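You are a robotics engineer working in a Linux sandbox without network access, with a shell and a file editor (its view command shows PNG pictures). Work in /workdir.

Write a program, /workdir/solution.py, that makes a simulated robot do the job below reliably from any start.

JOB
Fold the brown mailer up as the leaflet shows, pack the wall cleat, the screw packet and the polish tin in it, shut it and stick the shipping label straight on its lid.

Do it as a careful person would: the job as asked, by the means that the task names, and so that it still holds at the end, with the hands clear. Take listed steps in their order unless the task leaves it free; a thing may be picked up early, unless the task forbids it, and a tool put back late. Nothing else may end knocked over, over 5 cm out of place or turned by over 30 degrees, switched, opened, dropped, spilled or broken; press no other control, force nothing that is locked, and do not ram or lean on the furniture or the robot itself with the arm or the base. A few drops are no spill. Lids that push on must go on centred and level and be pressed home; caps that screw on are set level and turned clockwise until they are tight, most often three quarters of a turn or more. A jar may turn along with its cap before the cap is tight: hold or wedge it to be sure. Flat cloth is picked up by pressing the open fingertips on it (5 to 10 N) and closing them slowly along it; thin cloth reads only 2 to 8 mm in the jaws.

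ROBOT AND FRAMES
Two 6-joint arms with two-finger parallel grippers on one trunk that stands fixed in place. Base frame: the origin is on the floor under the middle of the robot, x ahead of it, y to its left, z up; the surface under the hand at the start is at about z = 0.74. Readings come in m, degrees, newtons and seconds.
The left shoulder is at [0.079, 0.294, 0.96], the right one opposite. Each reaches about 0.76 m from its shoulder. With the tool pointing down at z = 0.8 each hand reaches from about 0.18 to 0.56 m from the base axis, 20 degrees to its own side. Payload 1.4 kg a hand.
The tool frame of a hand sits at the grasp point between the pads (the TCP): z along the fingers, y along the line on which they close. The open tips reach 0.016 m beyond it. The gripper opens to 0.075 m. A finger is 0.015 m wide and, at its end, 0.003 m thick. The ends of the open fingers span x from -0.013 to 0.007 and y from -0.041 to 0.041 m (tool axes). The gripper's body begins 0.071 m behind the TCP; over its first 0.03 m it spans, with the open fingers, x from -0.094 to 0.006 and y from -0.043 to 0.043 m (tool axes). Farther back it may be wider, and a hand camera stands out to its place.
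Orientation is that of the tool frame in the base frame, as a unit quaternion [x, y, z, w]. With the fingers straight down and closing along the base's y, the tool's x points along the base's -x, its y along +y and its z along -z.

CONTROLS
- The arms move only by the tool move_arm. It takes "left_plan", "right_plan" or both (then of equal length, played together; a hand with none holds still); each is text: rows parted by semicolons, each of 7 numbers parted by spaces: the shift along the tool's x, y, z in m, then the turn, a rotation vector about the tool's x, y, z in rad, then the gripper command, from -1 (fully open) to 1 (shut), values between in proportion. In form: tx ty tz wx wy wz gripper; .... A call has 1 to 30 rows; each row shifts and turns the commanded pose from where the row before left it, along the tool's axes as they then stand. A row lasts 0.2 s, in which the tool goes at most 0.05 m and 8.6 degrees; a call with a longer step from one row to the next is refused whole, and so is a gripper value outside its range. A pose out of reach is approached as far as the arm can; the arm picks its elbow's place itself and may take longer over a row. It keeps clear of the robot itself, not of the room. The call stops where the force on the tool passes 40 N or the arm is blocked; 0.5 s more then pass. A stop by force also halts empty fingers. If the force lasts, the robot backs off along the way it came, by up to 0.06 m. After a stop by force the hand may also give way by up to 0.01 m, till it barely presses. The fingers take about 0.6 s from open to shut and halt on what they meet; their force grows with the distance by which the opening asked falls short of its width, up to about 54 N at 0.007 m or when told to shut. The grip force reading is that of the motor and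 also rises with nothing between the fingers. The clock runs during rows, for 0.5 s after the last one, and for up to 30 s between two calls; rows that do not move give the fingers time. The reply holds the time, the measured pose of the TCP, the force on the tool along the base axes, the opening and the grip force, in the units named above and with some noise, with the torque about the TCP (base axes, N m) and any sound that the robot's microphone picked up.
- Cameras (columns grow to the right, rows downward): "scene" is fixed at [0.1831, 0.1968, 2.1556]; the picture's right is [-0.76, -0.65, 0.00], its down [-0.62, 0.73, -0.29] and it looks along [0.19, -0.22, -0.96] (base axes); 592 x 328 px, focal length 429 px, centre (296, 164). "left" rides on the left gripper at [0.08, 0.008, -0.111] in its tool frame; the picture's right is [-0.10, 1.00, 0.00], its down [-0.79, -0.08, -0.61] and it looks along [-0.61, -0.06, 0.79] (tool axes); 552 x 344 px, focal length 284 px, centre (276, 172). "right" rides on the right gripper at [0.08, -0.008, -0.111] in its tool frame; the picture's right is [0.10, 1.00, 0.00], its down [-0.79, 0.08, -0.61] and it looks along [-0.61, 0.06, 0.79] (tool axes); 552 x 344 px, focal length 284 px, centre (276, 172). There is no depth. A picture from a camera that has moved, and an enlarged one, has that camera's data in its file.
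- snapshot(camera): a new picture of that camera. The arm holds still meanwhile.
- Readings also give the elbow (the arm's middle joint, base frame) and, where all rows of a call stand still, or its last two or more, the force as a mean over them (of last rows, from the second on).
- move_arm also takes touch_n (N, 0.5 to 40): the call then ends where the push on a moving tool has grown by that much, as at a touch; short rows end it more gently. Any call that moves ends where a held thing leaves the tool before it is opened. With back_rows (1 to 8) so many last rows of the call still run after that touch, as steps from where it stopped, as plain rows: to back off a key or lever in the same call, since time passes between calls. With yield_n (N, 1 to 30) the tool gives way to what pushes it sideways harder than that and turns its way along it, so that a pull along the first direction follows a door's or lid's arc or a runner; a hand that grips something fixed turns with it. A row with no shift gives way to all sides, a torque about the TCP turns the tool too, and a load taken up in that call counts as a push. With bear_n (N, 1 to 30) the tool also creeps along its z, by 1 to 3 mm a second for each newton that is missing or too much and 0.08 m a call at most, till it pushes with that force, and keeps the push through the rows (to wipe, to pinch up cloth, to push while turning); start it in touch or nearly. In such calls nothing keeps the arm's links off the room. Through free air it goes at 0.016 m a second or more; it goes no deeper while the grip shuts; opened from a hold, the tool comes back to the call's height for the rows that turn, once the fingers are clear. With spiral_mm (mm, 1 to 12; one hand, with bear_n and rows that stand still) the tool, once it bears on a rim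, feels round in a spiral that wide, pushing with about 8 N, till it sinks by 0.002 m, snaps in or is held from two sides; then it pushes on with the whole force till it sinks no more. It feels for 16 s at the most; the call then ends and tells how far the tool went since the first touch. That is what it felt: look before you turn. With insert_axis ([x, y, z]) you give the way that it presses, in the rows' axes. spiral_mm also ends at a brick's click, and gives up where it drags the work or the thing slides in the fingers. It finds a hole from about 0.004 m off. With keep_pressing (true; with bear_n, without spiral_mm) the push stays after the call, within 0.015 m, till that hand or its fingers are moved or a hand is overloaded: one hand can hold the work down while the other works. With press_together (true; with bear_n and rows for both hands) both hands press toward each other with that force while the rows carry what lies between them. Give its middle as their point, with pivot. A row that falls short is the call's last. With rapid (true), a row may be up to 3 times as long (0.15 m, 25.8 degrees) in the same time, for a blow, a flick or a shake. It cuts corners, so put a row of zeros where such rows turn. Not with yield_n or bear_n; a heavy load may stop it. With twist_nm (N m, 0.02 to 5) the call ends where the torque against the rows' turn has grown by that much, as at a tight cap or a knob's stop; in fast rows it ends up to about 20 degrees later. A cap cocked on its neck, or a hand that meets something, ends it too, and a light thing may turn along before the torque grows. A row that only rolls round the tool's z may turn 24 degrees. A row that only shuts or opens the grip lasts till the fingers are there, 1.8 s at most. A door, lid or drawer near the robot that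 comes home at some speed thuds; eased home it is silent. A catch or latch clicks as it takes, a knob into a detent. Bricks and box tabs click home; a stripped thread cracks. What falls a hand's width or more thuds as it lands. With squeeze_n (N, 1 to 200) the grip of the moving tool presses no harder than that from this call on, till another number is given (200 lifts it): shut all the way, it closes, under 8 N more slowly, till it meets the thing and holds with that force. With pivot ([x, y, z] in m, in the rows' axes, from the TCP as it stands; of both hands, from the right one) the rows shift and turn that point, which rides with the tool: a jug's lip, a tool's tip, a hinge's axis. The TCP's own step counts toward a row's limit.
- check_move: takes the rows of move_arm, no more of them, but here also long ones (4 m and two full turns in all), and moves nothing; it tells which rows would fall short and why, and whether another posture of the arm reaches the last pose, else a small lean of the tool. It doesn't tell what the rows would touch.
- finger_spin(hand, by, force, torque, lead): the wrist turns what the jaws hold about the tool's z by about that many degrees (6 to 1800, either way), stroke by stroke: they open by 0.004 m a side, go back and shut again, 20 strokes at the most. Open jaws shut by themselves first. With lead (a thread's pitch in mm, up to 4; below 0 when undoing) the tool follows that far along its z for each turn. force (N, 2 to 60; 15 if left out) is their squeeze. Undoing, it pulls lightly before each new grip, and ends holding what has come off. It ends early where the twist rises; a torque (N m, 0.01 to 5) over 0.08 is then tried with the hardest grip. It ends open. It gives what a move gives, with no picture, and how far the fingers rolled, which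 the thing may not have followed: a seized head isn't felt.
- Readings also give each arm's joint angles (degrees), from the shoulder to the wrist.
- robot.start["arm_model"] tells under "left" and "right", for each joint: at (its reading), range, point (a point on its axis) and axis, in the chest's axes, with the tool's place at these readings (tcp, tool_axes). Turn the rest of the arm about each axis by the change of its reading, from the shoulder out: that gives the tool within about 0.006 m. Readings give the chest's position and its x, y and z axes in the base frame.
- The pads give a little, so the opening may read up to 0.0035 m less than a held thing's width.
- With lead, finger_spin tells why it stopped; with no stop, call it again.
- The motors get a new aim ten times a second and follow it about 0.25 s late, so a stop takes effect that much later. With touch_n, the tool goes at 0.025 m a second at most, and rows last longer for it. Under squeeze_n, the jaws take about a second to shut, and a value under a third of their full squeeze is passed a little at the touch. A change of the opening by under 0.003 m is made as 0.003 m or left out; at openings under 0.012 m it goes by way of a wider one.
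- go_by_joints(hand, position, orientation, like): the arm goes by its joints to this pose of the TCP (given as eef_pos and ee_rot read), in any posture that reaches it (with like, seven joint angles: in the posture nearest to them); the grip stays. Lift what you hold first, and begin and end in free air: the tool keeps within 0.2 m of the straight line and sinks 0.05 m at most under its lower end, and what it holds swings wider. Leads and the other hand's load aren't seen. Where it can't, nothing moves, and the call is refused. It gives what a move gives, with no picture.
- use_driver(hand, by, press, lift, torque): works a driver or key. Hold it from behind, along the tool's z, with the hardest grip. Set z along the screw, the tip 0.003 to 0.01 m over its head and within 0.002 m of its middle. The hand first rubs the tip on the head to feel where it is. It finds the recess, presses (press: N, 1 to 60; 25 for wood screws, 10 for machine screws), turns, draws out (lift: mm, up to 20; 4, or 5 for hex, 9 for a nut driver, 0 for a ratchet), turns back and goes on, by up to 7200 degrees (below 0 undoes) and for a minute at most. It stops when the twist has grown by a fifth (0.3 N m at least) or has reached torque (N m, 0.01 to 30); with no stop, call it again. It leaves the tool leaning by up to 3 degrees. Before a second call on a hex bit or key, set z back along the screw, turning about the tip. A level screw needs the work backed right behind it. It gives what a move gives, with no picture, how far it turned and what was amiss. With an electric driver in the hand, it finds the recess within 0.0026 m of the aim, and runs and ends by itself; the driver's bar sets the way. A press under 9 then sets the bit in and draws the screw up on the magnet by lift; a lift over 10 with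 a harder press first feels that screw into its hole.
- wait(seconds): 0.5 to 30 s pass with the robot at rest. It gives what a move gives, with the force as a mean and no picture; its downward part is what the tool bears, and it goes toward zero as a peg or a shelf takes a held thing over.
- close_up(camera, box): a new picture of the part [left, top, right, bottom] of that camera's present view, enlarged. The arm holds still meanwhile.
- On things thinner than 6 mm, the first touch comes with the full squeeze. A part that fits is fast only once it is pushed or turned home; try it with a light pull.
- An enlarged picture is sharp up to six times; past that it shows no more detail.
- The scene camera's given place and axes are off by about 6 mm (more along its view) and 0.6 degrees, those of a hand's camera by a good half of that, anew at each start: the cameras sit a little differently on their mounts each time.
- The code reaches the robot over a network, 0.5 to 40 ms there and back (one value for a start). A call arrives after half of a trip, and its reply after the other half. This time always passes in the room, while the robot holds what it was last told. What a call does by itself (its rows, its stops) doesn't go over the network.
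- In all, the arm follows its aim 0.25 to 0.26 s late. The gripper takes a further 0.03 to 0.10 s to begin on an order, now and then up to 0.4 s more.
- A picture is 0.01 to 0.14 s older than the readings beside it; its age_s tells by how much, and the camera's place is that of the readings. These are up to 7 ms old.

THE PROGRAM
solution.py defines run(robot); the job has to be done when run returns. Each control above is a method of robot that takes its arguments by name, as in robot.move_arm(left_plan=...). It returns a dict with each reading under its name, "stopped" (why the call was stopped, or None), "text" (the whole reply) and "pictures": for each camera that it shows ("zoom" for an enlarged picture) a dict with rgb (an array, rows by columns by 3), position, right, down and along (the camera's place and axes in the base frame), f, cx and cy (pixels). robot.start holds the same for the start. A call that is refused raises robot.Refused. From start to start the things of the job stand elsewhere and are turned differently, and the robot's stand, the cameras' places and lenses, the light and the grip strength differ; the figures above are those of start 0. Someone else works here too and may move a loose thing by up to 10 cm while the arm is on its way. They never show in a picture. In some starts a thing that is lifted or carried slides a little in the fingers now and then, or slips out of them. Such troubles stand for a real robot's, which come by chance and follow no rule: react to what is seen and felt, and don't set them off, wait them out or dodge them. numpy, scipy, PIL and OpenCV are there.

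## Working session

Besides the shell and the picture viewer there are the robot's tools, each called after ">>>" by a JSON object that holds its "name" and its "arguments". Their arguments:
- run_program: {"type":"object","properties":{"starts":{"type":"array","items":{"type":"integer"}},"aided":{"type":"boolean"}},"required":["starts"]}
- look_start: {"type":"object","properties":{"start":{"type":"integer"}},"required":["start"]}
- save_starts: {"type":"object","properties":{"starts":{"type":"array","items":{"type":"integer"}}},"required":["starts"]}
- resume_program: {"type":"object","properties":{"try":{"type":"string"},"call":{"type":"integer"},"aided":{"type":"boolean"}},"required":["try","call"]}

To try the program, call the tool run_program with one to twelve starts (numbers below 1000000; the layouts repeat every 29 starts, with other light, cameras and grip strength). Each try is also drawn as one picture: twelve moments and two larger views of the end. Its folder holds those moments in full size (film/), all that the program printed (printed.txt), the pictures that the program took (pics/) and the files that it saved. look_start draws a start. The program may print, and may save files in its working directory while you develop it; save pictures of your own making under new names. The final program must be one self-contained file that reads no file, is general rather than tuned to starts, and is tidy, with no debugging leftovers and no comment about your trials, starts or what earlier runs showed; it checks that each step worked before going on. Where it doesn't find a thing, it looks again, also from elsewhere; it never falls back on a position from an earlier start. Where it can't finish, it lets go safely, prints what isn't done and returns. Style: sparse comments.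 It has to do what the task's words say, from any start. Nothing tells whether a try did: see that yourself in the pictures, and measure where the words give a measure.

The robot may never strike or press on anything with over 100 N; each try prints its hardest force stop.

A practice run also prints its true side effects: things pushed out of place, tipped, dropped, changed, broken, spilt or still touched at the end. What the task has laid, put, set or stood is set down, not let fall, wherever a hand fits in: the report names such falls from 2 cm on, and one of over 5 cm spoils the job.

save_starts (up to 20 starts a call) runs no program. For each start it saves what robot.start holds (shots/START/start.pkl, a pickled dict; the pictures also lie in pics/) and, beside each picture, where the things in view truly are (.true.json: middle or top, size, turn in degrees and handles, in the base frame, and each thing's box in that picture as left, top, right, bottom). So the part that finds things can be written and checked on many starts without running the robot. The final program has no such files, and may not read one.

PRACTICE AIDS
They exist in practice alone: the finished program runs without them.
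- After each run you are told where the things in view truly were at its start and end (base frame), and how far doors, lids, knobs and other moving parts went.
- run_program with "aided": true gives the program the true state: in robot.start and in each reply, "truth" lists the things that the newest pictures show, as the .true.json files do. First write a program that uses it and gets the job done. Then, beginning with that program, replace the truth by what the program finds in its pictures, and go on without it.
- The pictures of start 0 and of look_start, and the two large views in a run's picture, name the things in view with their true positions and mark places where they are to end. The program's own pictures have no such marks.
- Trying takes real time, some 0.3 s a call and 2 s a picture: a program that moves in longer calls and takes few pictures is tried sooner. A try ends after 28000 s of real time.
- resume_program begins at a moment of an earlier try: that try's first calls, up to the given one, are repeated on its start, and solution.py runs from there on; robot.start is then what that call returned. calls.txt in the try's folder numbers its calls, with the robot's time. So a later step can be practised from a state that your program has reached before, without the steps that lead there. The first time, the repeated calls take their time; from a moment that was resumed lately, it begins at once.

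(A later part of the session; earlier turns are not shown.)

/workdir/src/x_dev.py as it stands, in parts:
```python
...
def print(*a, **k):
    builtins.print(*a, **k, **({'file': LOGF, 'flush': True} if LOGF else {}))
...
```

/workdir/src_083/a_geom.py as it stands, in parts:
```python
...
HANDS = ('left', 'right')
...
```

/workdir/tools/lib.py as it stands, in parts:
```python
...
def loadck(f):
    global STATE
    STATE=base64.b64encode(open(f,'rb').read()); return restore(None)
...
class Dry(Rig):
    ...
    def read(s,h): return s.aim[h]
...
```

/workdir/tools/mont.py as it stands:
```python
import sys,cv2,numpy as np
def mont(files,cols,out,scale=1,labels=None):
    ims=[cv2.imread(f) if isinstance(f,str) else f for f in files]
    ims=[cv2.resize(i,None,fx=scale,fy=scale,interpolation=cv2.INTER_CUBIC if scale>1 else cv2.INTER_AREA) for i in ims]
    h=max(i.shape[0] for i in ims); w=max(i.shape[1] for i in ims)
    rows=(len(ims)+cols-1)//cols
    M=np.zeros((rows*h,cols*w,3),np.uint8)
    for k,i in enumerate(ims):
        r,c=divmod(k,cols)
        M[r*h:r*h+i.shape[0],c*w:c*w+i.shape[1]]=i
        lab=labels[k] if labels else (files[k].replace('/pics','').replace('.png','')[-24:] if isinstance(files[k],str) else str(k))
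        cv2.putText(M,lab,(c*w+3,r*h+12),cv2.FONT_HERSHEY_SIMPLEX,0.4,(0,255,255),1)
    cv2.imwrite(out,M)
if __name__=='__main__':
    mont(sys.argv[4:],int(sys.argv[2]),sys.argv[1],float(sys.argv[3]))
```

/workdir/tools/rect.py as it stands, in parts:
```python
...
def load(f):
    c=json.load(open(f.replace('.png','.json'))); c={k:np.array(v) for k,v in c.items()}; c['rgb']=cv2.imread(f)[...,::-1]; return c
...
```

View /workdir/runs/087_start4/film.png

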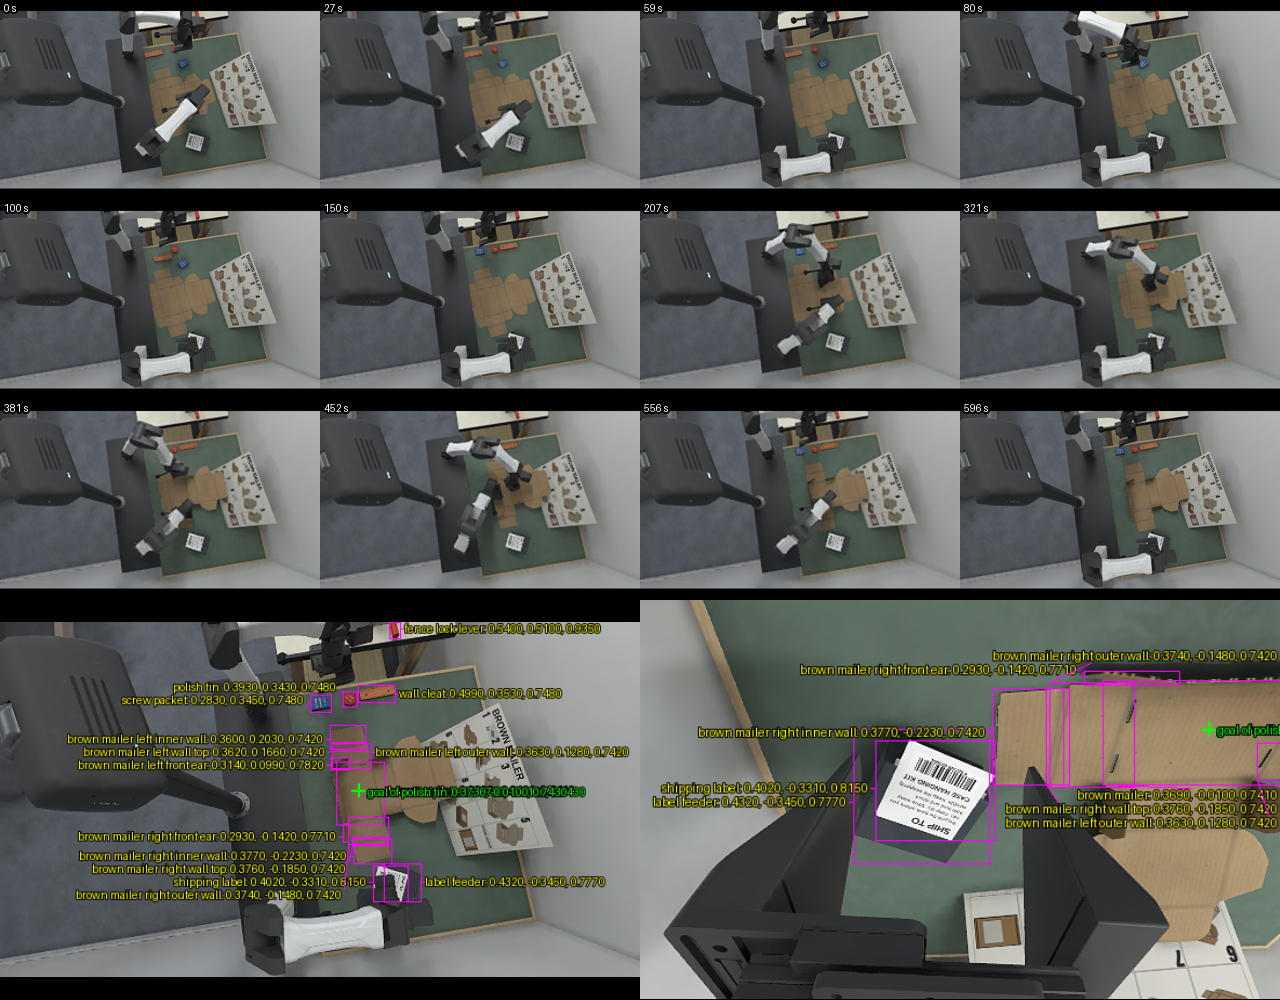

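```bash
cd /workdir && for s in 0 1 6 9 12 14 17 20 23 25 28; do echo "== $s"; sed -n '/^CK 3/,/^CK 4/p' runs/087_start$s/log.txt | grep -E 'Looking|seen|held [rl].*(-5|-6)[0-9]\.|   150|   90|shut|tilt58|shove' | cut -c1-130 | sed 's/ w[0-9.]* *$//' | awk '/ (90|150|shut) /{printf "%s %s %s %s %s %s %s;", $2,$4,$5,$6,$7,$8,$9; if($2=="shut")print ""; next} {print}'; done
```

```text
== 0
[186] seen [380.6  -2.7] -85.7 0.61 front=69 | (380 0 -86 0) Lbe=89 Rbe=91
[189]   held r [ 54.9 -58.7   2.3] [ 1.8 -1.3 20.5]
90 [112.4 -51.4 40.2] [-3.8 2.6 2.2];150 [ 76.5 -60.6 37.9] [-2. 3.5;shut [ 74.5 -62.9 36.5] [ 2.4;
[200] seen [382.4  -4.3] -87.9 0.66 | (382 -2 -88 0) Lbe=89 Lfe=90 Rbe=90
[204]   held l [ 54.8 -57.7   1.5] [-0.2  4.2 17.7]
90 [116.9 -48.5 42.8] [-1.7 -3.2 2.9];150 [ 77.9 -60.8 39.3] [-3.2 -3.6;shut [ 76. -62.6 38.5] [ 2.8;
[215] seen [384.7  -2.9] -86.4 0.65 | (385 -1 -87 0) Lbe=89 Lfe=90 Rbe=90 Rfe=90
== 1
[180] seen [382.8  -3.5] -85.1 0.76 front=83 | (382 -4 -85 0) Lbe=89
[183]   held r [ 53.2 -59.9   1.5] [ 1.3 -1.1 18.2]
90 [113.6 -50.2 42.5] [-3.4 4.3 2.4];150 [ 76.8 -59.4 39.3] [-2.6 6.2;shut [ 74.5 -62.4 38.7] [ 0.6;
[194] seen [385.4  -5.6] -87.4 0.60 | (386 -6 -87 0) Lfe=90 Rbe=91
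[198]   held l [ 53.  -55.9   1.6] [ 2.1  0.3 19.6]
90 [112.7 -52.9 40.1] [-3.1 -3.1 2.1];150 [ 70.7 -58.5 40.7] [ 0.;shut [ 69.3 -64.7 38.5] [ 0.6;
[209] seen [386.5  -5. ] -86.5 0.62 | (387 -6 -86 0) Lbe=89 Lfe=90 Rfe=92
== 6
[450] seen [376.  -19.5] -87.3 0.58 front=85 | (375 -18 -87 0) Lbe=91 Lfe=-11 Rbe=91 Rfe=-11
[453]   held r [ 55.1 -59.2   2. ] [-0.2 -2.6 20.2]
90 [107.2 -55.1 41.7] [-1.3 1.6 1.5];150 [ 70.3 -62.2 38.6] [-2.6 5.6;shut [ 68. -63.7 36.9] [ 1.9;
[464] seen [378.3 -21.2] -88.9 0.54 | (378 -19 -89 0) Lbe=91 Lfe=91 Rbe=91 Rfe=-11
[467]   held l [ 48.7 -59.8   1.2] [ 0.6  1.2 16.8]
90 [116. -49.3 40.5] [-1.8 -2.5 2.9];150 [ 80.6 -59.8 37.8] [-2.3 -3.9;shut [ 78. -64.8 36.2] [ 0.6;
[478] seen [381.3 -19.1] -87.3 0.48 | (380 -18 -87 0) Lbe=91 Lfe=91 Rbe=91 Rfe=90
== 9
[167] seen [378.1  -0.5] -85.8 0.68 front=85 | (376 0 -86 0) Lbe=89 Lfe=-9 Rfe=-9
[171]   held r [ 54.4 -58.8   2.6] [-0.2 -4.6 18.1]
90 [113.8 -51.6 41.3] [-3.6 3. 1.3];150 [ 77.9 -60.9 38. ] [-2.4;shut [ 75.3 -63.2 37.5] [ 0.6;
[182] seen [380.7  -1.9] -87.5 0.60 | (379 -1 -88 0) Lbe=89 Lfe=90 Rfe=-9
[185]   held l [ 52.8 -58.4   0.7] [ 1.1  1.7 17.2]
90 [114.6 -49.4 38.7] [-1.9 -1.2 1.5];150 [ 76.2 -60. 36.7] [-0.6 -2.6;shut [ 74.4 -63. 35. ] [;
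[196] seen [382.6  -0.3] -85.5 0.61 | (380 1 -86 0) Lbe=89 Lfe=90 Rfe=91
== 12
[153] seen [385.8  -2.6] -85.3 0.78 front=86 | (384 -3 -85 0) Lbe=89 Lfe=-10 Rfe=-10
[157]   held r [ 52.5 -59.4   1.7] [ 1.6 -2.7 19.9]
90 [115. -51.4 40. ] [-3.6 1.;150 [ 78.3 -60.1 37.6] [-2.8 2.6;shut [ 75.8 -63.6 36.2] [-0.5 1.6;
[168] seen [387.7  -3.9] -86.7 0.72 | (386 -4 -87 0) Lbe=89 Lfe=91 Rfe=-10
[172]   held l [ 54.6 -59.7   1. ] [ 2.   3.2 19.7]
90 [113.1 -49.6 39.9] [-4.1 -2.8 2.2];150 [ 75.2 -58.9 37.7] [-0.4 -2.3;shut [ 73.6 -61.9 35.9] [ 0.1;
[183] seen [391.   -1.5] -84.3 0.68 | (390 -2 -84 0) Lbe=89 Lfe=91 Rfe=89
== 14
[229]   tilt58 l [ 99.7 -27.6 147.4] [ 6.5 -3.  -2.1]
[237] seen [381.4  -4. ] -88.0 0.81 front=28 back=42 | (381 -3 -88 0) Lbe=90
[247] seen [381.3  -3.9] -87.9 0.79 front=83 | (381 -3 -88 0) Lbe=90 Lfe=-16 Rfe=-16
[250]   held r [ 53.4 -59.6   0.3] [-0.9 -2.8 19.3]
90 [112.1 -50.5 40.5] [-1.7 3.1 1.8];150 [ 76.9 -60.7 38. ] [-0.5;shut [ 74.3 -62.9 37. ] [0.1;
[261] seen [382.9  -5.6] -90.1 0.74 | (383 -5 -90 0) Lfe=90 Rbe=91 Rfe=-16
[264]   held l [ 52.  -59.1   1. ] [-0.8  2.1 17.7]
90 [114.4 -50.3 41.4] [-2.3 -2.7 3.;150 [ 75. -59.4 39.1] [-2.3 -4.1;shut [ 72.7 -62.6 37.9] [2. 0.1;
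[275] seen [384.9  -4. ] -88.5 0.74 | (385 -3 -89 0) Lbe=90 Lfe=90 Rfe=90
== 17
[222] seen [ 385.1 -122.4] -84.5 0.72 front=66 | (385 -122 -84 0) back=44 front=85 Rbe=91 Rfe=-8
[225]   held r [ 52.9 -59.    2. ] [ 0.2 -1.1 16.4]
90 [111.8 -53.9 43. ] [-4.3 5.4;150 [ 75.3 -59.7 39.4] [-2.8 5.8;shut [ 73.2 -63.3 37.4] [0.2 0.6;
[236] seen [ 387.7 -124.3] -86.4 0.71 | (387 -124 -86 0) back=43 front=82 Lfe=90 Rbe=91 Rfe=-8
[239]   held l [ 52.5 -60.4   1.3] [ 0.4  2.  18.9]
90 [116.3 -52. 41.2] [-3.1 -1.4 4.;150 [ 75.1 -59.8 39.3] [ 4.6;shut [ 73.5 -64.2 39. ] [;
Looking again, as a pose was out of reach
[255] seen [ 386.2 -103.3] -86.3 0.62 | (386 -103 -86 0) back=42 front=86 Rbe=91 Rfe=90
[258]   held l [ 53.  -60.6   1. ] [ 0.3  2.4 18. ]
90 [115.8 -55.1 40. ] [-2.3 -1.4;150 [ 73.9 -61.5 37.7] [ 4.6;shut [ 73.6 -64.7 37.7] [ 1.6;
[271] seen [ 387.6 -101.5] -84.5 0.53 | (387 -101 -84 0) back=41 front=84 Rbe=90 Rfe=95
== 20
[200]   tilt58 l [100.  -24.9 146.6] [ 5.6 -0.8 -3.4]
[208] seen [376.2  -5.9] -88.5 0.88 front=28 back=44 | (376 -6 -88 0) Rbe=91
[218] seen [376.5  -6. ] -88.4 0.81 front=83 | (376 -6 -88 0) Lbe=90 Lfe=-20 Rfe=-20
[222]   held r [ 51.4 -58.7   2.3] [ 2.3 -1.2 18.6]
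90 [114.4 -50.7 39.1] [-1.6 3.1 3.1];150 [ 75.8 -59.6 36. ] [-2.1;shut [ 73.6 -62.9 35.5] [0.3 1.1;
[233] seen [378.8  -7.5] -90.1 0.78 | (378 -8 -90 0) Lfe=90 Rbe=91 Rfe=-20
[236]   held l [ 55.2 -59.8   0.5] [ 1.4  3.1 19.4]
90 [113.9 -51.5 39.6] [-2.4 -3. 2.7];150 [ 74.9 -59.7 38.1] [-0.3 -2.5;shut [ 73.8 -63.1 36.3] [ 0.7;
[247] seen [381.4  -5.6] -87.8 0.76 | (381 -6 -87 0) Lbe=90 Lfe=90 Rfe=90
== 23
[331]   tilt58 l [100.8 -25.7 146.3] [ 5.4 -2.4 -1.9]
[339] seen [381.5   2.2] -88.4 0.66 front=28 back=45 | (381 2 -88 0) Lbe=90
[350] seen [381.3   1.8] -88.3 0.69 front=73 | (381 2 -88 0) Lbe=90 Lfe=-14 Rfe=-14
[353]   held r [ 52.2 -57.5   2.1] [ 1.2 -0.8 15.7]
90 [115.5 -51.2 40.6] [-3.2 3.4 2.5];150 [ 77.5 -59.1 38.5] [-3.1 4.4;shut [ 76.3 -61.6 37.3] [ 3.2;
[364] seen [384.4   0.2] -90.2 0.65 | (384 0 -90 0) Lfe=90 Rbe=90 Rfe=-14
[367]   held l [ 55.  -59.2   1.2] [ 0.3  3.5 20.9]
90 [112.2 -51.1 43.3] [-3.3 -3.2 1.9];150 [ 75.7 -61.3 40. ] [-3.1;shut [ 73.8 -64.1 39.2] [ 1.;
[378] seen [387.    1.8] -88.5 0.71 | (387 2 -88 0) Lbe=90 Lfe=90 Rfe=90
== 25
[181]   tilt58 l [100.  -24.8 147. ] [ 6.  -1.7 -1.8]
[189] seen [375.   -4.2] -88.1 0.87 front=28 back=45 | (373 -5 -88 0) Lbe=90
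[199] seen [374.6  -4.5] -88.0 0.83 front=87 | (373 -5 -88 0) Lbe=90 Lfe=-13 Rfe=-13
[202]   held r [ 54.3 -60.2   1.2] [ 0.2 -1.6 20.2]
90 [112.6 -49.1 41.9] [-2.1 2.4 3.1];150 [ 76. -60.5 38.7] [-2.9 4.6;shut [ 74.8 -63.1 38.1] [ 1.4;
[213] seen [376.2  -6.9] -90.5 0.61 | (375 -7 -90 0) Lfe=90 Rbe=91 Rfe=-13
[216]   held l [ 53.2 -56.3   1.2] [-0.8  2.4 15.7]
90 [114.8 -51.2 39.6] [-1.9 -2.1 2.;150 [ 74.4 -61.6 38. ] [-0.2;shut [ 72.5 -63.6 36.7] [ 3.2;
[227] seen [377.7  -6. ] -89.6 0.62 | (376 -6 -90 0) Lfe=90 Rbe=91 Rfe=90
== 28
[169] seen [386.9  17.8] -85.8 0.63 front=84 | (385 17 -85 0) Lbe=90 Lfe=-4 Rfe=-4
[172]   held r [ 53.3 -61.4   0.9] [-0.1 -3.2 18.1]
90 [115.1 -50.7 43. ] [-2.5 3.4;150 [ 78.8 -60.4 40.9] [-3.4 4.1;shut [ 76.2 -62.4 39.4] [ 1.6;
[183] seen [388.6  15.8] -88.3 0.56 | (388 15 -88 0) Lbe=90 Lfe=90 Rfe=-4
[186]   held l [ 54.3 -57.2   2.1] [-0.3  1.7 17.1]
90 [114.2 -50.6 40.5] [-3.9 -2.9 2.9];150 [ 75.5 -59.9 38.4] [-2.7 -4.3;shut [ 73.1 -62.9 36.7] [1.9 0.;
[197] seen [390.6  17.3] -86.7 0.55 | (390 17 -86 0) Lbe=90 Lfe=90 Rfe=90
```

```bash
cd /workdir && sed -n '/^CK 2/,/^CK 3/p' runs/087_start4/log.txt | cut -c1-150; sed -n '1,/^CK 1/p' runs/087_start4/log.txt | cut -c1-200; ls runs/087_start4/film; python3 - <<'E'
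exec(open('tools/lib.py').read())
rig,st=loadck('runs/087_start4/ck_3.pkl')
for h in HANDS: print(h,np.degrees(rig.arm[h].offset),rig.arm[h].shift*1000)
print(vars(rig.bench).keys(), rig.bench.front, rig.bench.back, rig.bench.left)
E
```

```text
CK 2 146 t 174.8
[150]   held r [46.1 91.8  1.7] [-2.2 -5.8 18.1] w0.0 
[153]   down l [142.2  95.    3.5] [-0.9  1.  18. ] w59.8 
[154] beyond -8 6.9 [-1.2 11.6 16.1]
[155]   edge l [128.4  96.8  17.6] [-1.4  5.1 -2.9] w60.5 
[156]   lifted l [106.9  96.1  58.6] [1.4 4.2 3.4] w36.7 
[158]   out l [138.5  96.4  12.2] [0.8 0.9 1.7] w59.8 
[159]   swept l [52.  93.9 38.6] [-2.4  2.1  2.2] w33.8 
[160]   flat l [54.3 93.  14.4] [ 0.7  3.  16.2] w33.4 
[162]   free l [97.4 99.1 95.6] [ 0.9 -0.3 -2. ] w33.8 
[164] seen [280.3   2.5] -88.6 0.81 Lbe=92 | (279 2 -88 0) Lbe=91
[167]   held l [46.8 91.9  1. ] [ 1.4  4.2 21. ] w0.0 
[170]   down r [140.7  94.6   4.3] [-1.  -0.8 14. ] w59.8 
[171] beyond -8 1.79 [ -1.4 -10.2  12.5]
[172]   edge r [128.   96.3  15.7] [ 0.7 -6.4 -3.6] w60.2 
[173]   lifted r [110.7  95.4  56. ] [ 0.5 -5.2  4.8] w36.7 
[175]   out r [139.2  95.   11.4] [-0.9  0.   1.8] w59.8 
[176]   swept r [51.4 93.5 38.6] [-3.6 -1.8  2.2] w34.1 
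[177]   flat r [52.6 92.7 14.6] [ 0.5 -2.6 17. ] w33.6 
[179]   free r [95.  99.1 96.5] [ 0.3  1.  -1.7] w34.1 
[181] seen [280.4   2.3] -88.6 0.75 Rbe=100 | (279 2 -88 0) Lbe=91
  [193] STOPPED stopped in row 10 (left hand): the force on the tool passed its limit at 52 N (the readings are from after the stop); the commanded po
Looking again, as stopped in row 10 (left hand): the force on the tool passed its limit at 52 N (the readings are from after the stop); the commanded 
[198] seen [341.3  10.6] -88.8 0.72 back=28 | (340 10 -89 0) Lbe=89
CK 3 198 t 274.1
[5] survey 0.88 393
[7] sight left 211
[9] sight left 138
[11] sight left 154
[13] sight left 194
[15] sight left 181
[17] sight left 160
[19] sight left 173
[21] sight left 195
[24] sight right 203
[26] sight right 154
[28] sight right 164
[30] sight right 188
[32] sight right 184
[34] sight right 156
[36] sight right 136
[38] sight right 204
[40] seen [293.2 -34.2] -84.3 0.85 | (292 -35 -84 0) 
[40] calib [8, 8] 0.75 [-0.1  0.2  0.  -2.4 -0.4 -1.8] [-0.1 -0.2  0.2 -0.2  1.4 -2.6] [ 0.5  1.2 -0.5] [ 0.1 -1.6 -0.6] [-6.3 -0.7 -8.3  6.  -1.2 -1.9]
[45] label 0.99 [ 409. -317.  815.] [ 400.8 -332.   815.1] -115.9 [-5.8 12.2] [0.402, -0.331, 0.815]
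CK 1 46 t 53.5
00_0s.png
01_27s.png
02_59s.png
03_80s.png
04_100s.png
05_150s.png
06_207s.png
07_321s.png
08_381s.png
09_452s.png
10_556s.png
11_596s.png
left [-0.1  0.2  0.  -2.4 -0.4 -1.8] [-9.4  1.   1.1]
right [-0.1 -0.2  0.2 -0.2  1.4 -2.6] [-0.8  4.6 -0.5]
dict_keys(['front', 'right', 'left', 'back', 'label', 'items', 'sightings']) 0.16000000000000006 0.6200000000000004 0.39000000000000123
```

```bash
cd /workdir && python3 - <<'E'
import cv2,numpy as np,glob
a=[cv2.imread(f) for f in ('runs/087_start4/film/08_381s.png','runs/087_start4/film/09_452s.png','runs/087_start4/film/11_596s.png',sorted(glob.glob('runs/087_start14/film/*'))[2])]
print([x.shape for x in a])
cv2.imwrite('/tmp/a.png',np.vstack([np.hstack(a[:2]),np.hstack(a[2:])]))
E
sed -n '193p;217p;289p;304p' runs/087_start4/calls.txt | cut -c1-200; python3 - <<'E'
exec(open('/workdir/tools/lib.py').read())
L=pickle.load(open('/workdir/runs/087_start4/log.pkl','rb'))
for n,aim,r,o in L:
    if n in (192,193,217,289,304): print(n,r['text'][:900]); print({h:aim[h][:3,3]*1000 for h in HANDS})
E
```

```text
[(400, 640, 3), (400, 640, 3), (400, 640, 3), (400, 640, 3)]
193 267.8 s move_arm
217 307.1 s move_arm
289 482.3 s move_arm
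304 513.4 s move_arm
192 time_s: 265.3
left_eef_pos: [0.4215, 0.117, 0.8089]
left_ee_rot: [-0.02, 1.0, 0.011, -0.01]
left_contact_force: [-2.2, 1.7, 3.5]
left_ft_torque: [-0.05, 0.06, 0.14]
left_grip_width: 0.0019
left_finger_force: 56.1
left_joint angles: [24.3, 47.6, 0.0, 77.0, 57.0, 90.7, 26.7]
left_elbow: [0.2561, 0.211, 1.1381]
right_eef_pos: [0.2766, -0.3173, 0.9737]
right_ee_rot: [0.078, 0.997, 0.006, 0.014]
right_contact_force: [-3.1, -0.3, -2.1]
right_ft_torque: [-0.04, -0.11, -0.04]
right_grip_width: 0.0252
right_finger_force: 0.0
right_joint angles: [-5.7, -3.9, 0.0, 109.6, 72.7, 89.3, 3.2]
right_elbow: [0.062, -0.2999, 1.2229]
right joints allow a turn about the tool's z of: [120.0, -130.0]
chest position: [0.0, -0.0002, 0.9601]
chest axes: [[1.0, 0.0, 0.0], [0.0, 1.0, 0.0], [0.0, 0.0, 1.0]]
{'left': array([417.5, 118.5, 806.9]), 'right': array([ 271.6, -318.2,  977. ])}
193 time_s: 267.8
left_eef_pos: [0.3905, 0.1175, 0.7999]
left_ee_rot: [-0.012, 0.964, 0.009, 0.265]
left_contact_force: [-3.2, 0.7, 3.2]
left_ft_torque: [0.0, -0.01, 0.02]
left_grip_width: 0.0019
left_finger_force: 55.8
left_joint angles: [33.2, 22.7, 0.0, 124.0, 7.6, 107.4, 30.6]
left_elbow: [0.162, 0.233, 1.2041]
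right_eef_pos: [0.2715, -0.3175, 0.975]
right_ee_rot: [0.07, 0.998, 0.008, 0.003]
right_contact_force: [0.2, -0.3, 0.3]
right_ft_torque: [0.0, 0.0, -0.01]
right_grip_width: 0.0252
right_finger_force: 0.0
right_joint angles: [-5.9, -3.8, 0.0, 109.3, 74.1, 89.2, 2.2]
right_elbow: [0.063, -0.3, 1.2229]
left joints allow a turn about the tool's z of: [150.0, -90.0]
chest position: [0.0, -0.0002, 0.9601]
chest axes: [[1.0, 0.0, 0.0], [0.0, 1.0, 0.0], [0.0, 0.0, 1.0]]
stops so far: 1, the hardest at 52 N
stopped in row 10 (left hand): the force on the tool passed its limit at 52 N (the 
{'left': array([390.5, 117.5, 799.9]), 'right': array([ 271.6, -318.2,  977. ])}
217 time_s: 307.1
left_eef_pos: [0.2715, 0.3172, 0.9767]
left_ee_rot: [-0.063, 0.998, 0.006, -0.019]
left_contact_force: [0.3, -0.1, 1.1]
left_mean force: [0.73, 0.69, -1.0]
left_ft_torque: [0.04, 0.02, 0.0]
left_grip_width: 0.0749
left_finger_force: 0.0
left_joint angles: [-4.6, -1.6, 0.0, 107.3, 76.4, 90.7, 2.6]
left_elbow: [0.0731, 0.301, 1.2241]
right_eef_pos: [0.2732, -0.0625, 0.7583]
right_ee_rot: [-0.65, 0.74, 0.036, 0.171]
right_contact_force: [-4.9, -2.2, 17.1]
right_mean force: [-9.28, -3.87, 38.86]
right_ft_torque: [-0.07, -0.03, 0.01]
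right_grip_width: 0.0
right_finger_force: 0.1
right_joint angles: [51.9, 23.4, 0.0, 134.8, 1.7, 89.6, -30.7]
right_elbow: [0.1371, -0.2017, 1.202]
right joints allow a turn about the tool's z of: [40.0, -50.0]
chest position: [-0.0002, -0.0002, 0.9601]
chest axes: [[1.0, 0.0, 0.0002], [0.0, 1.0, 0.0], [-0.0002, 0.0, 1.0]]
stops so far: 2, the hardes
{'left': array([269.7, 317.6, 977.4]), 'right': array([273.2, -62.5, 758.3])}
289 time_s: 482.3
left_eef_pos: [0.3212, 0.1344, 0.7962]
left_ee_rot: [0.678, 0.732, -0.058, 0.036]
left_contact_force: [-2.2, 17.9, 26.7]
left_ft_torque: [-1.07, 0.01, -0.29]
left_grip_width: 0.0204
left_finger_force: 0.8
left_joint angles: [34.8, 24.3, 0.0, 118.9, 33.7, 82.9, -50.7]
left_elbow: [0.1659, 0.2269, 1.201]
right_eef_pos: [0.327, -0.0455, 0.7585]
right_ee_rot: [0.007, 0.997, 0.074, 0.027]
right_contact_force: [0.8, -3.8, 21.2]
right_ft_torque: [-0.01, 0.06, -0.01]
right_grip_width: 0.0
right_finger_force: 42.8
right_joint angles: [37.3, 38.0, 0.0, 108.0, 26.4, 85.2, 38.4]
right_elbow: [0.2049, -0.1888, 1.1679]
left joints allow a turn about the tool's z of: [70.0, -180.0]
chest position: [-0.0005, 0.0003, 0.9599]
chest axes: [[1.0, 0.0, 0.0005], [0.0, 1.0, -0.0003], [-0.0005, 0.0003, 1.0]]
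stops so far: 2, the hardest at 52 N
{'left': array([328.9,  91.2, 792.8]), 'right': array([326.2, -51.1, 750.9])}
304 time_s: 513.4
left_eef_pos: [0.3335, 0.1416, 0.7923]
left_ee_rot: [0.696, 0.712, -0.063, 0.064]
left_contact_force: [1.3, -1.8, 0.2]
left_ft_torque: [0.01, 0.04, -0.01]
left_grip_width: 0.0281
left_finger_force: 0.2
left_joint angles: [32.1, 23.5, 0.0, 121.0, 29.8, 81.3, -56.2]
left_elbow: [0.166, 0.2329, 1.2021]
right_eef_pos: [0.319, -0.049, 0.7605]
right_ee_rot: [0.008, 0.997, 0.071, 0.026]
right_contact_force: [3.0, 1.3, 6.5]
right_ft_torque: [-0.08, 0.07, 0.01]
right_grip_width: 0.0
right_finger_force: 0.1
right_joint angles: [37.6, 36.5, 0.0, 110.2, 25.9, 85.4, 38.8]
right_elbow: [0.2001, -0.192, 1.1719]
left joints allow a turn about the tool's z of: [60.0, -180.0]
chest position: [-0.0001, 0.0001, 0.9599]
chest axes: [[1.0, 0.0, 0.0001], [0.0, 1.0, 0.0], [-0.0001, 0.0, 1.0]]
stops so far: 3, the hardest at 52 N
stopped in row 6 (right hand): the force on the tool passed its limit
{'left': array([333.5, 141.6, 792.3]), 'right': array([318.5, -54. , 751.2])}
```

View /tmp/a.png

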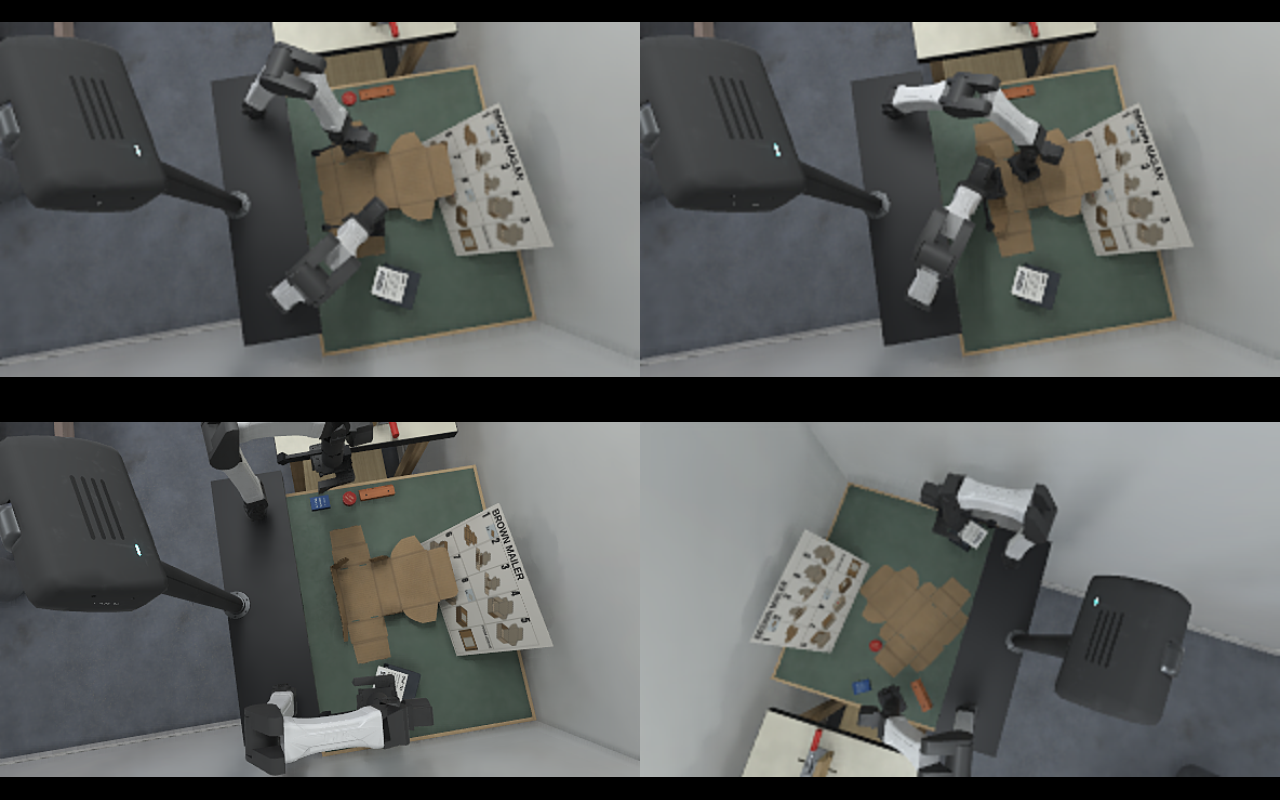

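```bash
cd /workdir && grep -h -E '   94 ' runs/08[67]_*/log.txt | cut -c1-70; grep -h -A3 -E 'held l \[.* 3[0-9]\.[0-9] ' runs/087_*/log.txt | grep -E 'swept' | cut -c1-70; grep -H STOPPED runs/08[67]_*/log.txt | cut -c1-160 | grep -v 'left the tool' | head -30
```

```text
[162]   94 l [98.3 29.2 30.3] [-4.9  1.1 13.4] w2.3 
[156]   94 l [96.4 32.8 33.4] [-5.   1.  14.9] w2.1 
[147]   94 l [100.8  21.5  24.8] [-1.1  1.3  6.8] w2.1 
[214]   94 l [97.5 30.  30.2] [-3.3  0.7 12.3] w2.1 
[201]   94 l [98.4 23.3 26. ] [-1.1 -0.6  5.7] w2.1 
[184]   94 l [98.8 27.3 28.5] [-2.5  0.9 10.6] w2.2 
[225]   94 l [98.3 30.  30. ] [-4.6  1.2 13. ] w2.1 
[166]   94 l [98.3 29.6 31.7] [-5.4  2.  15.6] w2.1 
[146]   94 l [97.5 28.5 31.6] [-4.1  1.8 13.1] w2.2 
[235]   94 l [96.4 31.6 34.4] [-4.4  1.1 13.6] w2.1 
[141]   94 l [98.9 23.8 26.2] [-3.3  0.7 10.9] w2.0 
[165]   94 l [97.2 30.3 30.4] [-4.9  1.2 14.1] w2.3 
[159]   94 l [97.8 30.  32.7] [-4.   1.1 13.7] w2.1 
[132]   94 l [98.5 28.9 28.4] [-4.   1.1 12.4] w2.1 
[216]   94 l [95.7 29.6 32.3] [-6.   1.4 16.6] w2.1 
[201]   94 l [98.3 21.1 23.7] [ 0.4 -1.1  0.7] w2.1 
[186]   94 l [98.2 28.5 29.5] [-4.7  1.6 13.6] w2.2 
[317]   94 l [100.2  28.6  29.1] [-4.   1.6 12.2] w2.1 
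[167]   94 l [98.5 31.7 32.9] [-6.   1.5 16.5] w2.1 
[148]   94 l [97.3 27.8 31.2] [-4.5  1.7 13.8] w2.2 
[429]   94 l [92.9 27.5 31. ] [-5.8  1.9 15. ] w2.1 
[145]   94 l [99.6 24.7 27.3] [-2.8  0.9 10.8] w2.0 
[243]   swept r [ 31.7 -12.1  37.9] [-12.6  -1.2  17.3] w33.9 
[346]   swept r [ 31.8 -13.1  39.6] [-11.5  -1.9  16.4] w34.2 
[195]   swept r [ 32.2 -13.2  37.9] [-11.9   0.2  16. ] w33.8 
[278]   swept r [ 32.3 -14.6  37.2] [-12.4  -1.9  16.3] w34.1 
runs/087_start20/log.txt:  [306] STOPPED stopped in row 1 (left hand): the force on the tool passed its limit at 44 N (the readings are from after the stop); th
runs/087_start4/log.txt:  [193] STOPPED stopped in row 10 (left hand): the force on the tool passed its limit at 52 N (the readings are from after the stop); th
runs/087_start4/log.txt:  [217] STOPPED stopped in row 7 (right hand): the force on the tool passed its limit at 41 N (the readings are from after the stop); th
runs/087_start4/log.txt:  [304] STOPPED stopped in row 6 (right hand): the force on the tool passed its limit at 40 N (the readings are from after the stop); th
```

```bash
cd /workdir && sed -n '/^CK 4/,$p' runs/087_start17/log.txt | cut -c1-150 | grep -v 'File\|\^\^' | head -50; echo; sed -n '/^CK 4/,$p' runs/087_start23/log.txt | cut -c1-170 | grep -v 'File\|\^\^' | head -60
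```

```text
CK 4 271 t 474.5
[276] seen [ 390.3 -101.4] -84.6 0.63 back=85 | (390 -100 -84 0) back=85 front=84 Lbe=86 Rbe=90 Rfe=95
[279]   tilted l [264.5 -10.9   9.3] [-1.2  0.3  2.5] w0.0 
[280]   under l [234.4 -12.5   7.9] [-3.2  3.5  3. ] w0.0 
[282]   90 l [110.2 -11.5  97.7] [-3.5  4.8  1.6] w71.8 
[283]   168 l [ 91.4 -11.9  77.4] [-2.6  3.7  3. ] w71.8 
[284]   228 l [ 92.9 -12.   34.9] [-1.3  3.9  3.5] w52.2 
[285]   250 l [95.3 -8.8 25.4] [ 0.3 -2.5  1.7] w22.3 
[286]   shut l [100.4 -10.   26.4] [ 0.1 -0.1 -0.2] w8.5 
[288]   drag l [101.4  -9.3  21.1] [-6.9  3.6 20.9] w9.2 
[290]   shut l [104.9 -11.7  26.9] [ 0.5  0.1 -6.2] w8.5 
[292]   drag l [101.6 -10.5  15.9] [-3.   3.7  7.1] w9.0 
[294]   shut l [104.7 -11.1  31.8] [-0.1  0.7 -6.2] w8.5 
[296]   drag l [102.6  -9.5  18.6] [-1.3  0.6 13.7] w9.0 
Looking again, as the tabs of the left wall do not click home
[304] seen [ 386.9 -102.5] -83.0 0.57 back=42 | (388 -101 -83 0) back=42 front=84 Linner=64 Ltop=40 Rbe=91 Rfe=94
[309] seen [ 393.4 -101.7] -83.0 0.46 back=89 | (393 -101 -83 0) back=89 front=84 Lbe=90 Rbe=90 Rfe=94
[312]   tilted l [264.6 -11.3  10.7] [ 0.8 -1.   2. ] w0.0 
[313]   under l [231.2 -12.1  11.1] [-1.2  0.8  2.1] w0.0 
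[315]   90 l [107.9 -10.1  99.2] [-3.6  4.6 -0.1] w72.0 
[316]   168 l [ 96.2 -12.1  76.1] [-2.7  4.7  1.1] w72.0 
[317]   228 l [110.8 -13.8  34.7] [-2.4  6.3  2.4] w52.7 
[318]   250 l [103.9 -11.   23.8] [ 1.1 -1.1  0.8] w21.9 
[319]   shut l [100.2 -10.5  26.3] [-1.1  1.9  0. ] w2.1 
Looking again, as the left wall has not rolled over
[326] seen [ 388.6 -103. ] -81.1 0.61 back=41 | (389 -102 -81 0) front=85 Lfe=90 Linner=53 Ltop=31 Rbe=91 Rfe=94
[331] seen [ 392.9 -102.8] -80.5 0.58 back=88 | (393 -102 -80 0) back=88 front=85 Lbe=93 Rbe=91 Rfe=94
[334]   tilted l [265.7 -10.2   8.8] [-1.1 -0.2  2.5] w0.0 
[335]   under l [231.4 -12.9   9.8] [-0.7  1.   1.5] w0.0 
[337]   90 l [107.9 -10.6 100.6] [-1.5  3.5  0.8] w72.0 
[338]   168 l [ 96.6 -12.8  76.3] [-2.   3.9  0.5] w72.0 
[339]   228 l [ 99.5 -13.8  35.2] [-2.4  3.9  0.8] w52.0 
[340]   250 l [103.4 -11.3  22.6] [ 1.7 -2.7 -0.9] w22.1 
[341]   shut l [100.8 -10.8  26.5] [-1.8  2.3  0.1] w2.1 
Looking again, as the left wall has not rolled over
[348] seen [ 387.  -105.3] -77.2 0.63 back=41 | (387 -105 -77 0) front=85 Lfe=90 Linner=53 Ltop=32 Rbe=91 Rfe=94
[353] seen [ 391.9 -104.2] -77.4 0.53 back=88 | (392 -103 -77 0) back=88 front=85 Lbe=93 Rbe=90 Rfe=94
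[356]   tilted l [265.7 -10.7   9.3] [-2.  -0.4  2.6] w0.0 
[357]   under l [231.5 -12.2  10.6] [-2.3  1.2  1.9] w0.0 
[359]   90 l [108.3 -11.1  99.6] [-1.9  4.   0.5] w72.0 
[360]   168 l [ 96.  -12.8  75.4] [-2.4  4.   0.4] w72.0 
[361]   228 l [100.2 -14.1  34.8] [-2.3  4.   1.9] w52.0 
[362]   250 l [103.8 -11.4  23.5] [ 1.  -2.9  0.4] w22.1 
[363]   shut l [100.9 -11.1  26.4] [-1.5  2.4 -0.1] w2.1 
Looking again, as the left wall has not rolled over
[370] seen [ 384.4 -106.9] -73.5 0.67 back=41 | (385 -106 -73 0) front=84 Lfe=90 Linner=53 Ltop=31 Rbe=91 Rfe=95
Traceback (most recent call last):
<run_path>.Trouble: the side walls do not get rolled in

CK 4 378 t 656.9
[383] seen [395.1   5.5] -89.0 0.74 back=84 | (395 5 -89 0) back=83 front=85 Lbe=90 Rbe=89 Rfe=90
[386]   tilted l [266.1  -8.1   9.7] [-0.8 -1.   2.1] w0.0 
[387]   under l [235.2 -10.6   7.4] [ 2.2  3.3 -2.5] w0.0 
[389]   90 l [113.3 -10.1  95.7] [-4.6  4.4  2.3] w71.7 
[390]   168 l [92.6 -9.8 76.6] [-1.3  0.8  3.5] w71.7 
[391]   228 l [91.3 -8.8 36.2] [-2.7  2.8  2.2] w52.2 
[392]   250 l [95.4 -4.7 26.5] [-0.7 -1.6  4.1] w22.5 
[393]   shut l [99.1 -6.  27.2] [-2.8  1.8  0.1] w8.4 
[395]   drag l [100.6  -3.7  17.1] [-4.9  0.9 18.1] w9.3 
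[397]   shut l [103.3  -5.6  28.2] [ 1.1 -0.9 -5.4] w8.7 
[399]   drag l [103.8  -4.4  16.1] [-5.   2.1 17.4] w9.3 
[401]   shut l [102.6  -4.4  32.7] [ 2.  -1.3 -3.9] w8.7 
[403]   drag l [103.5  -2.   17.3] [-4.2  2.  18.1] w9.3 
Looking again, as the tabs of the left wall do not click home
[411] seen [397.5   8. ] -89.5 0.71 back=84 | (397 8 -90 0) Lfe=90 Linner=102 Louter=90 Ltop=77 Rfe=90
Looking again, as the right hand has not got the back ear
[416] tight travel right -0.19
[420] seen [449.9  21.8] -105.7 0.27 back=48 | (385 59 -105 84) front=85 Lfe=90 Linner=102 Louter=90 Ltop=77 Rfe=90
Looking again, as the right hand has not got the back ear
[429] seen [453.9  35.8] -105.3 0.26 back=53 | (385 59 -105 84) front=85 Lfe=90 Linner=102 Louter=90 Ltop=77 Rfe=90
Looking again, as the right hand has not got the back ear
[438] seen [454.5  38.4] -105.3 0.25 back=50 | (385 59 -105 84) front=85 Lfe=90 Linner=102 Louter=90 Ltop=77 Rfe=90
Traceback (most recent call last):
<run_path>.Trouble: the side walls do not get rolled in

(385 59 -105 84) front=85 Lfe=90 Linner=102 Louter=90 Ltop=77 Rbe=88 Rfe=90
```

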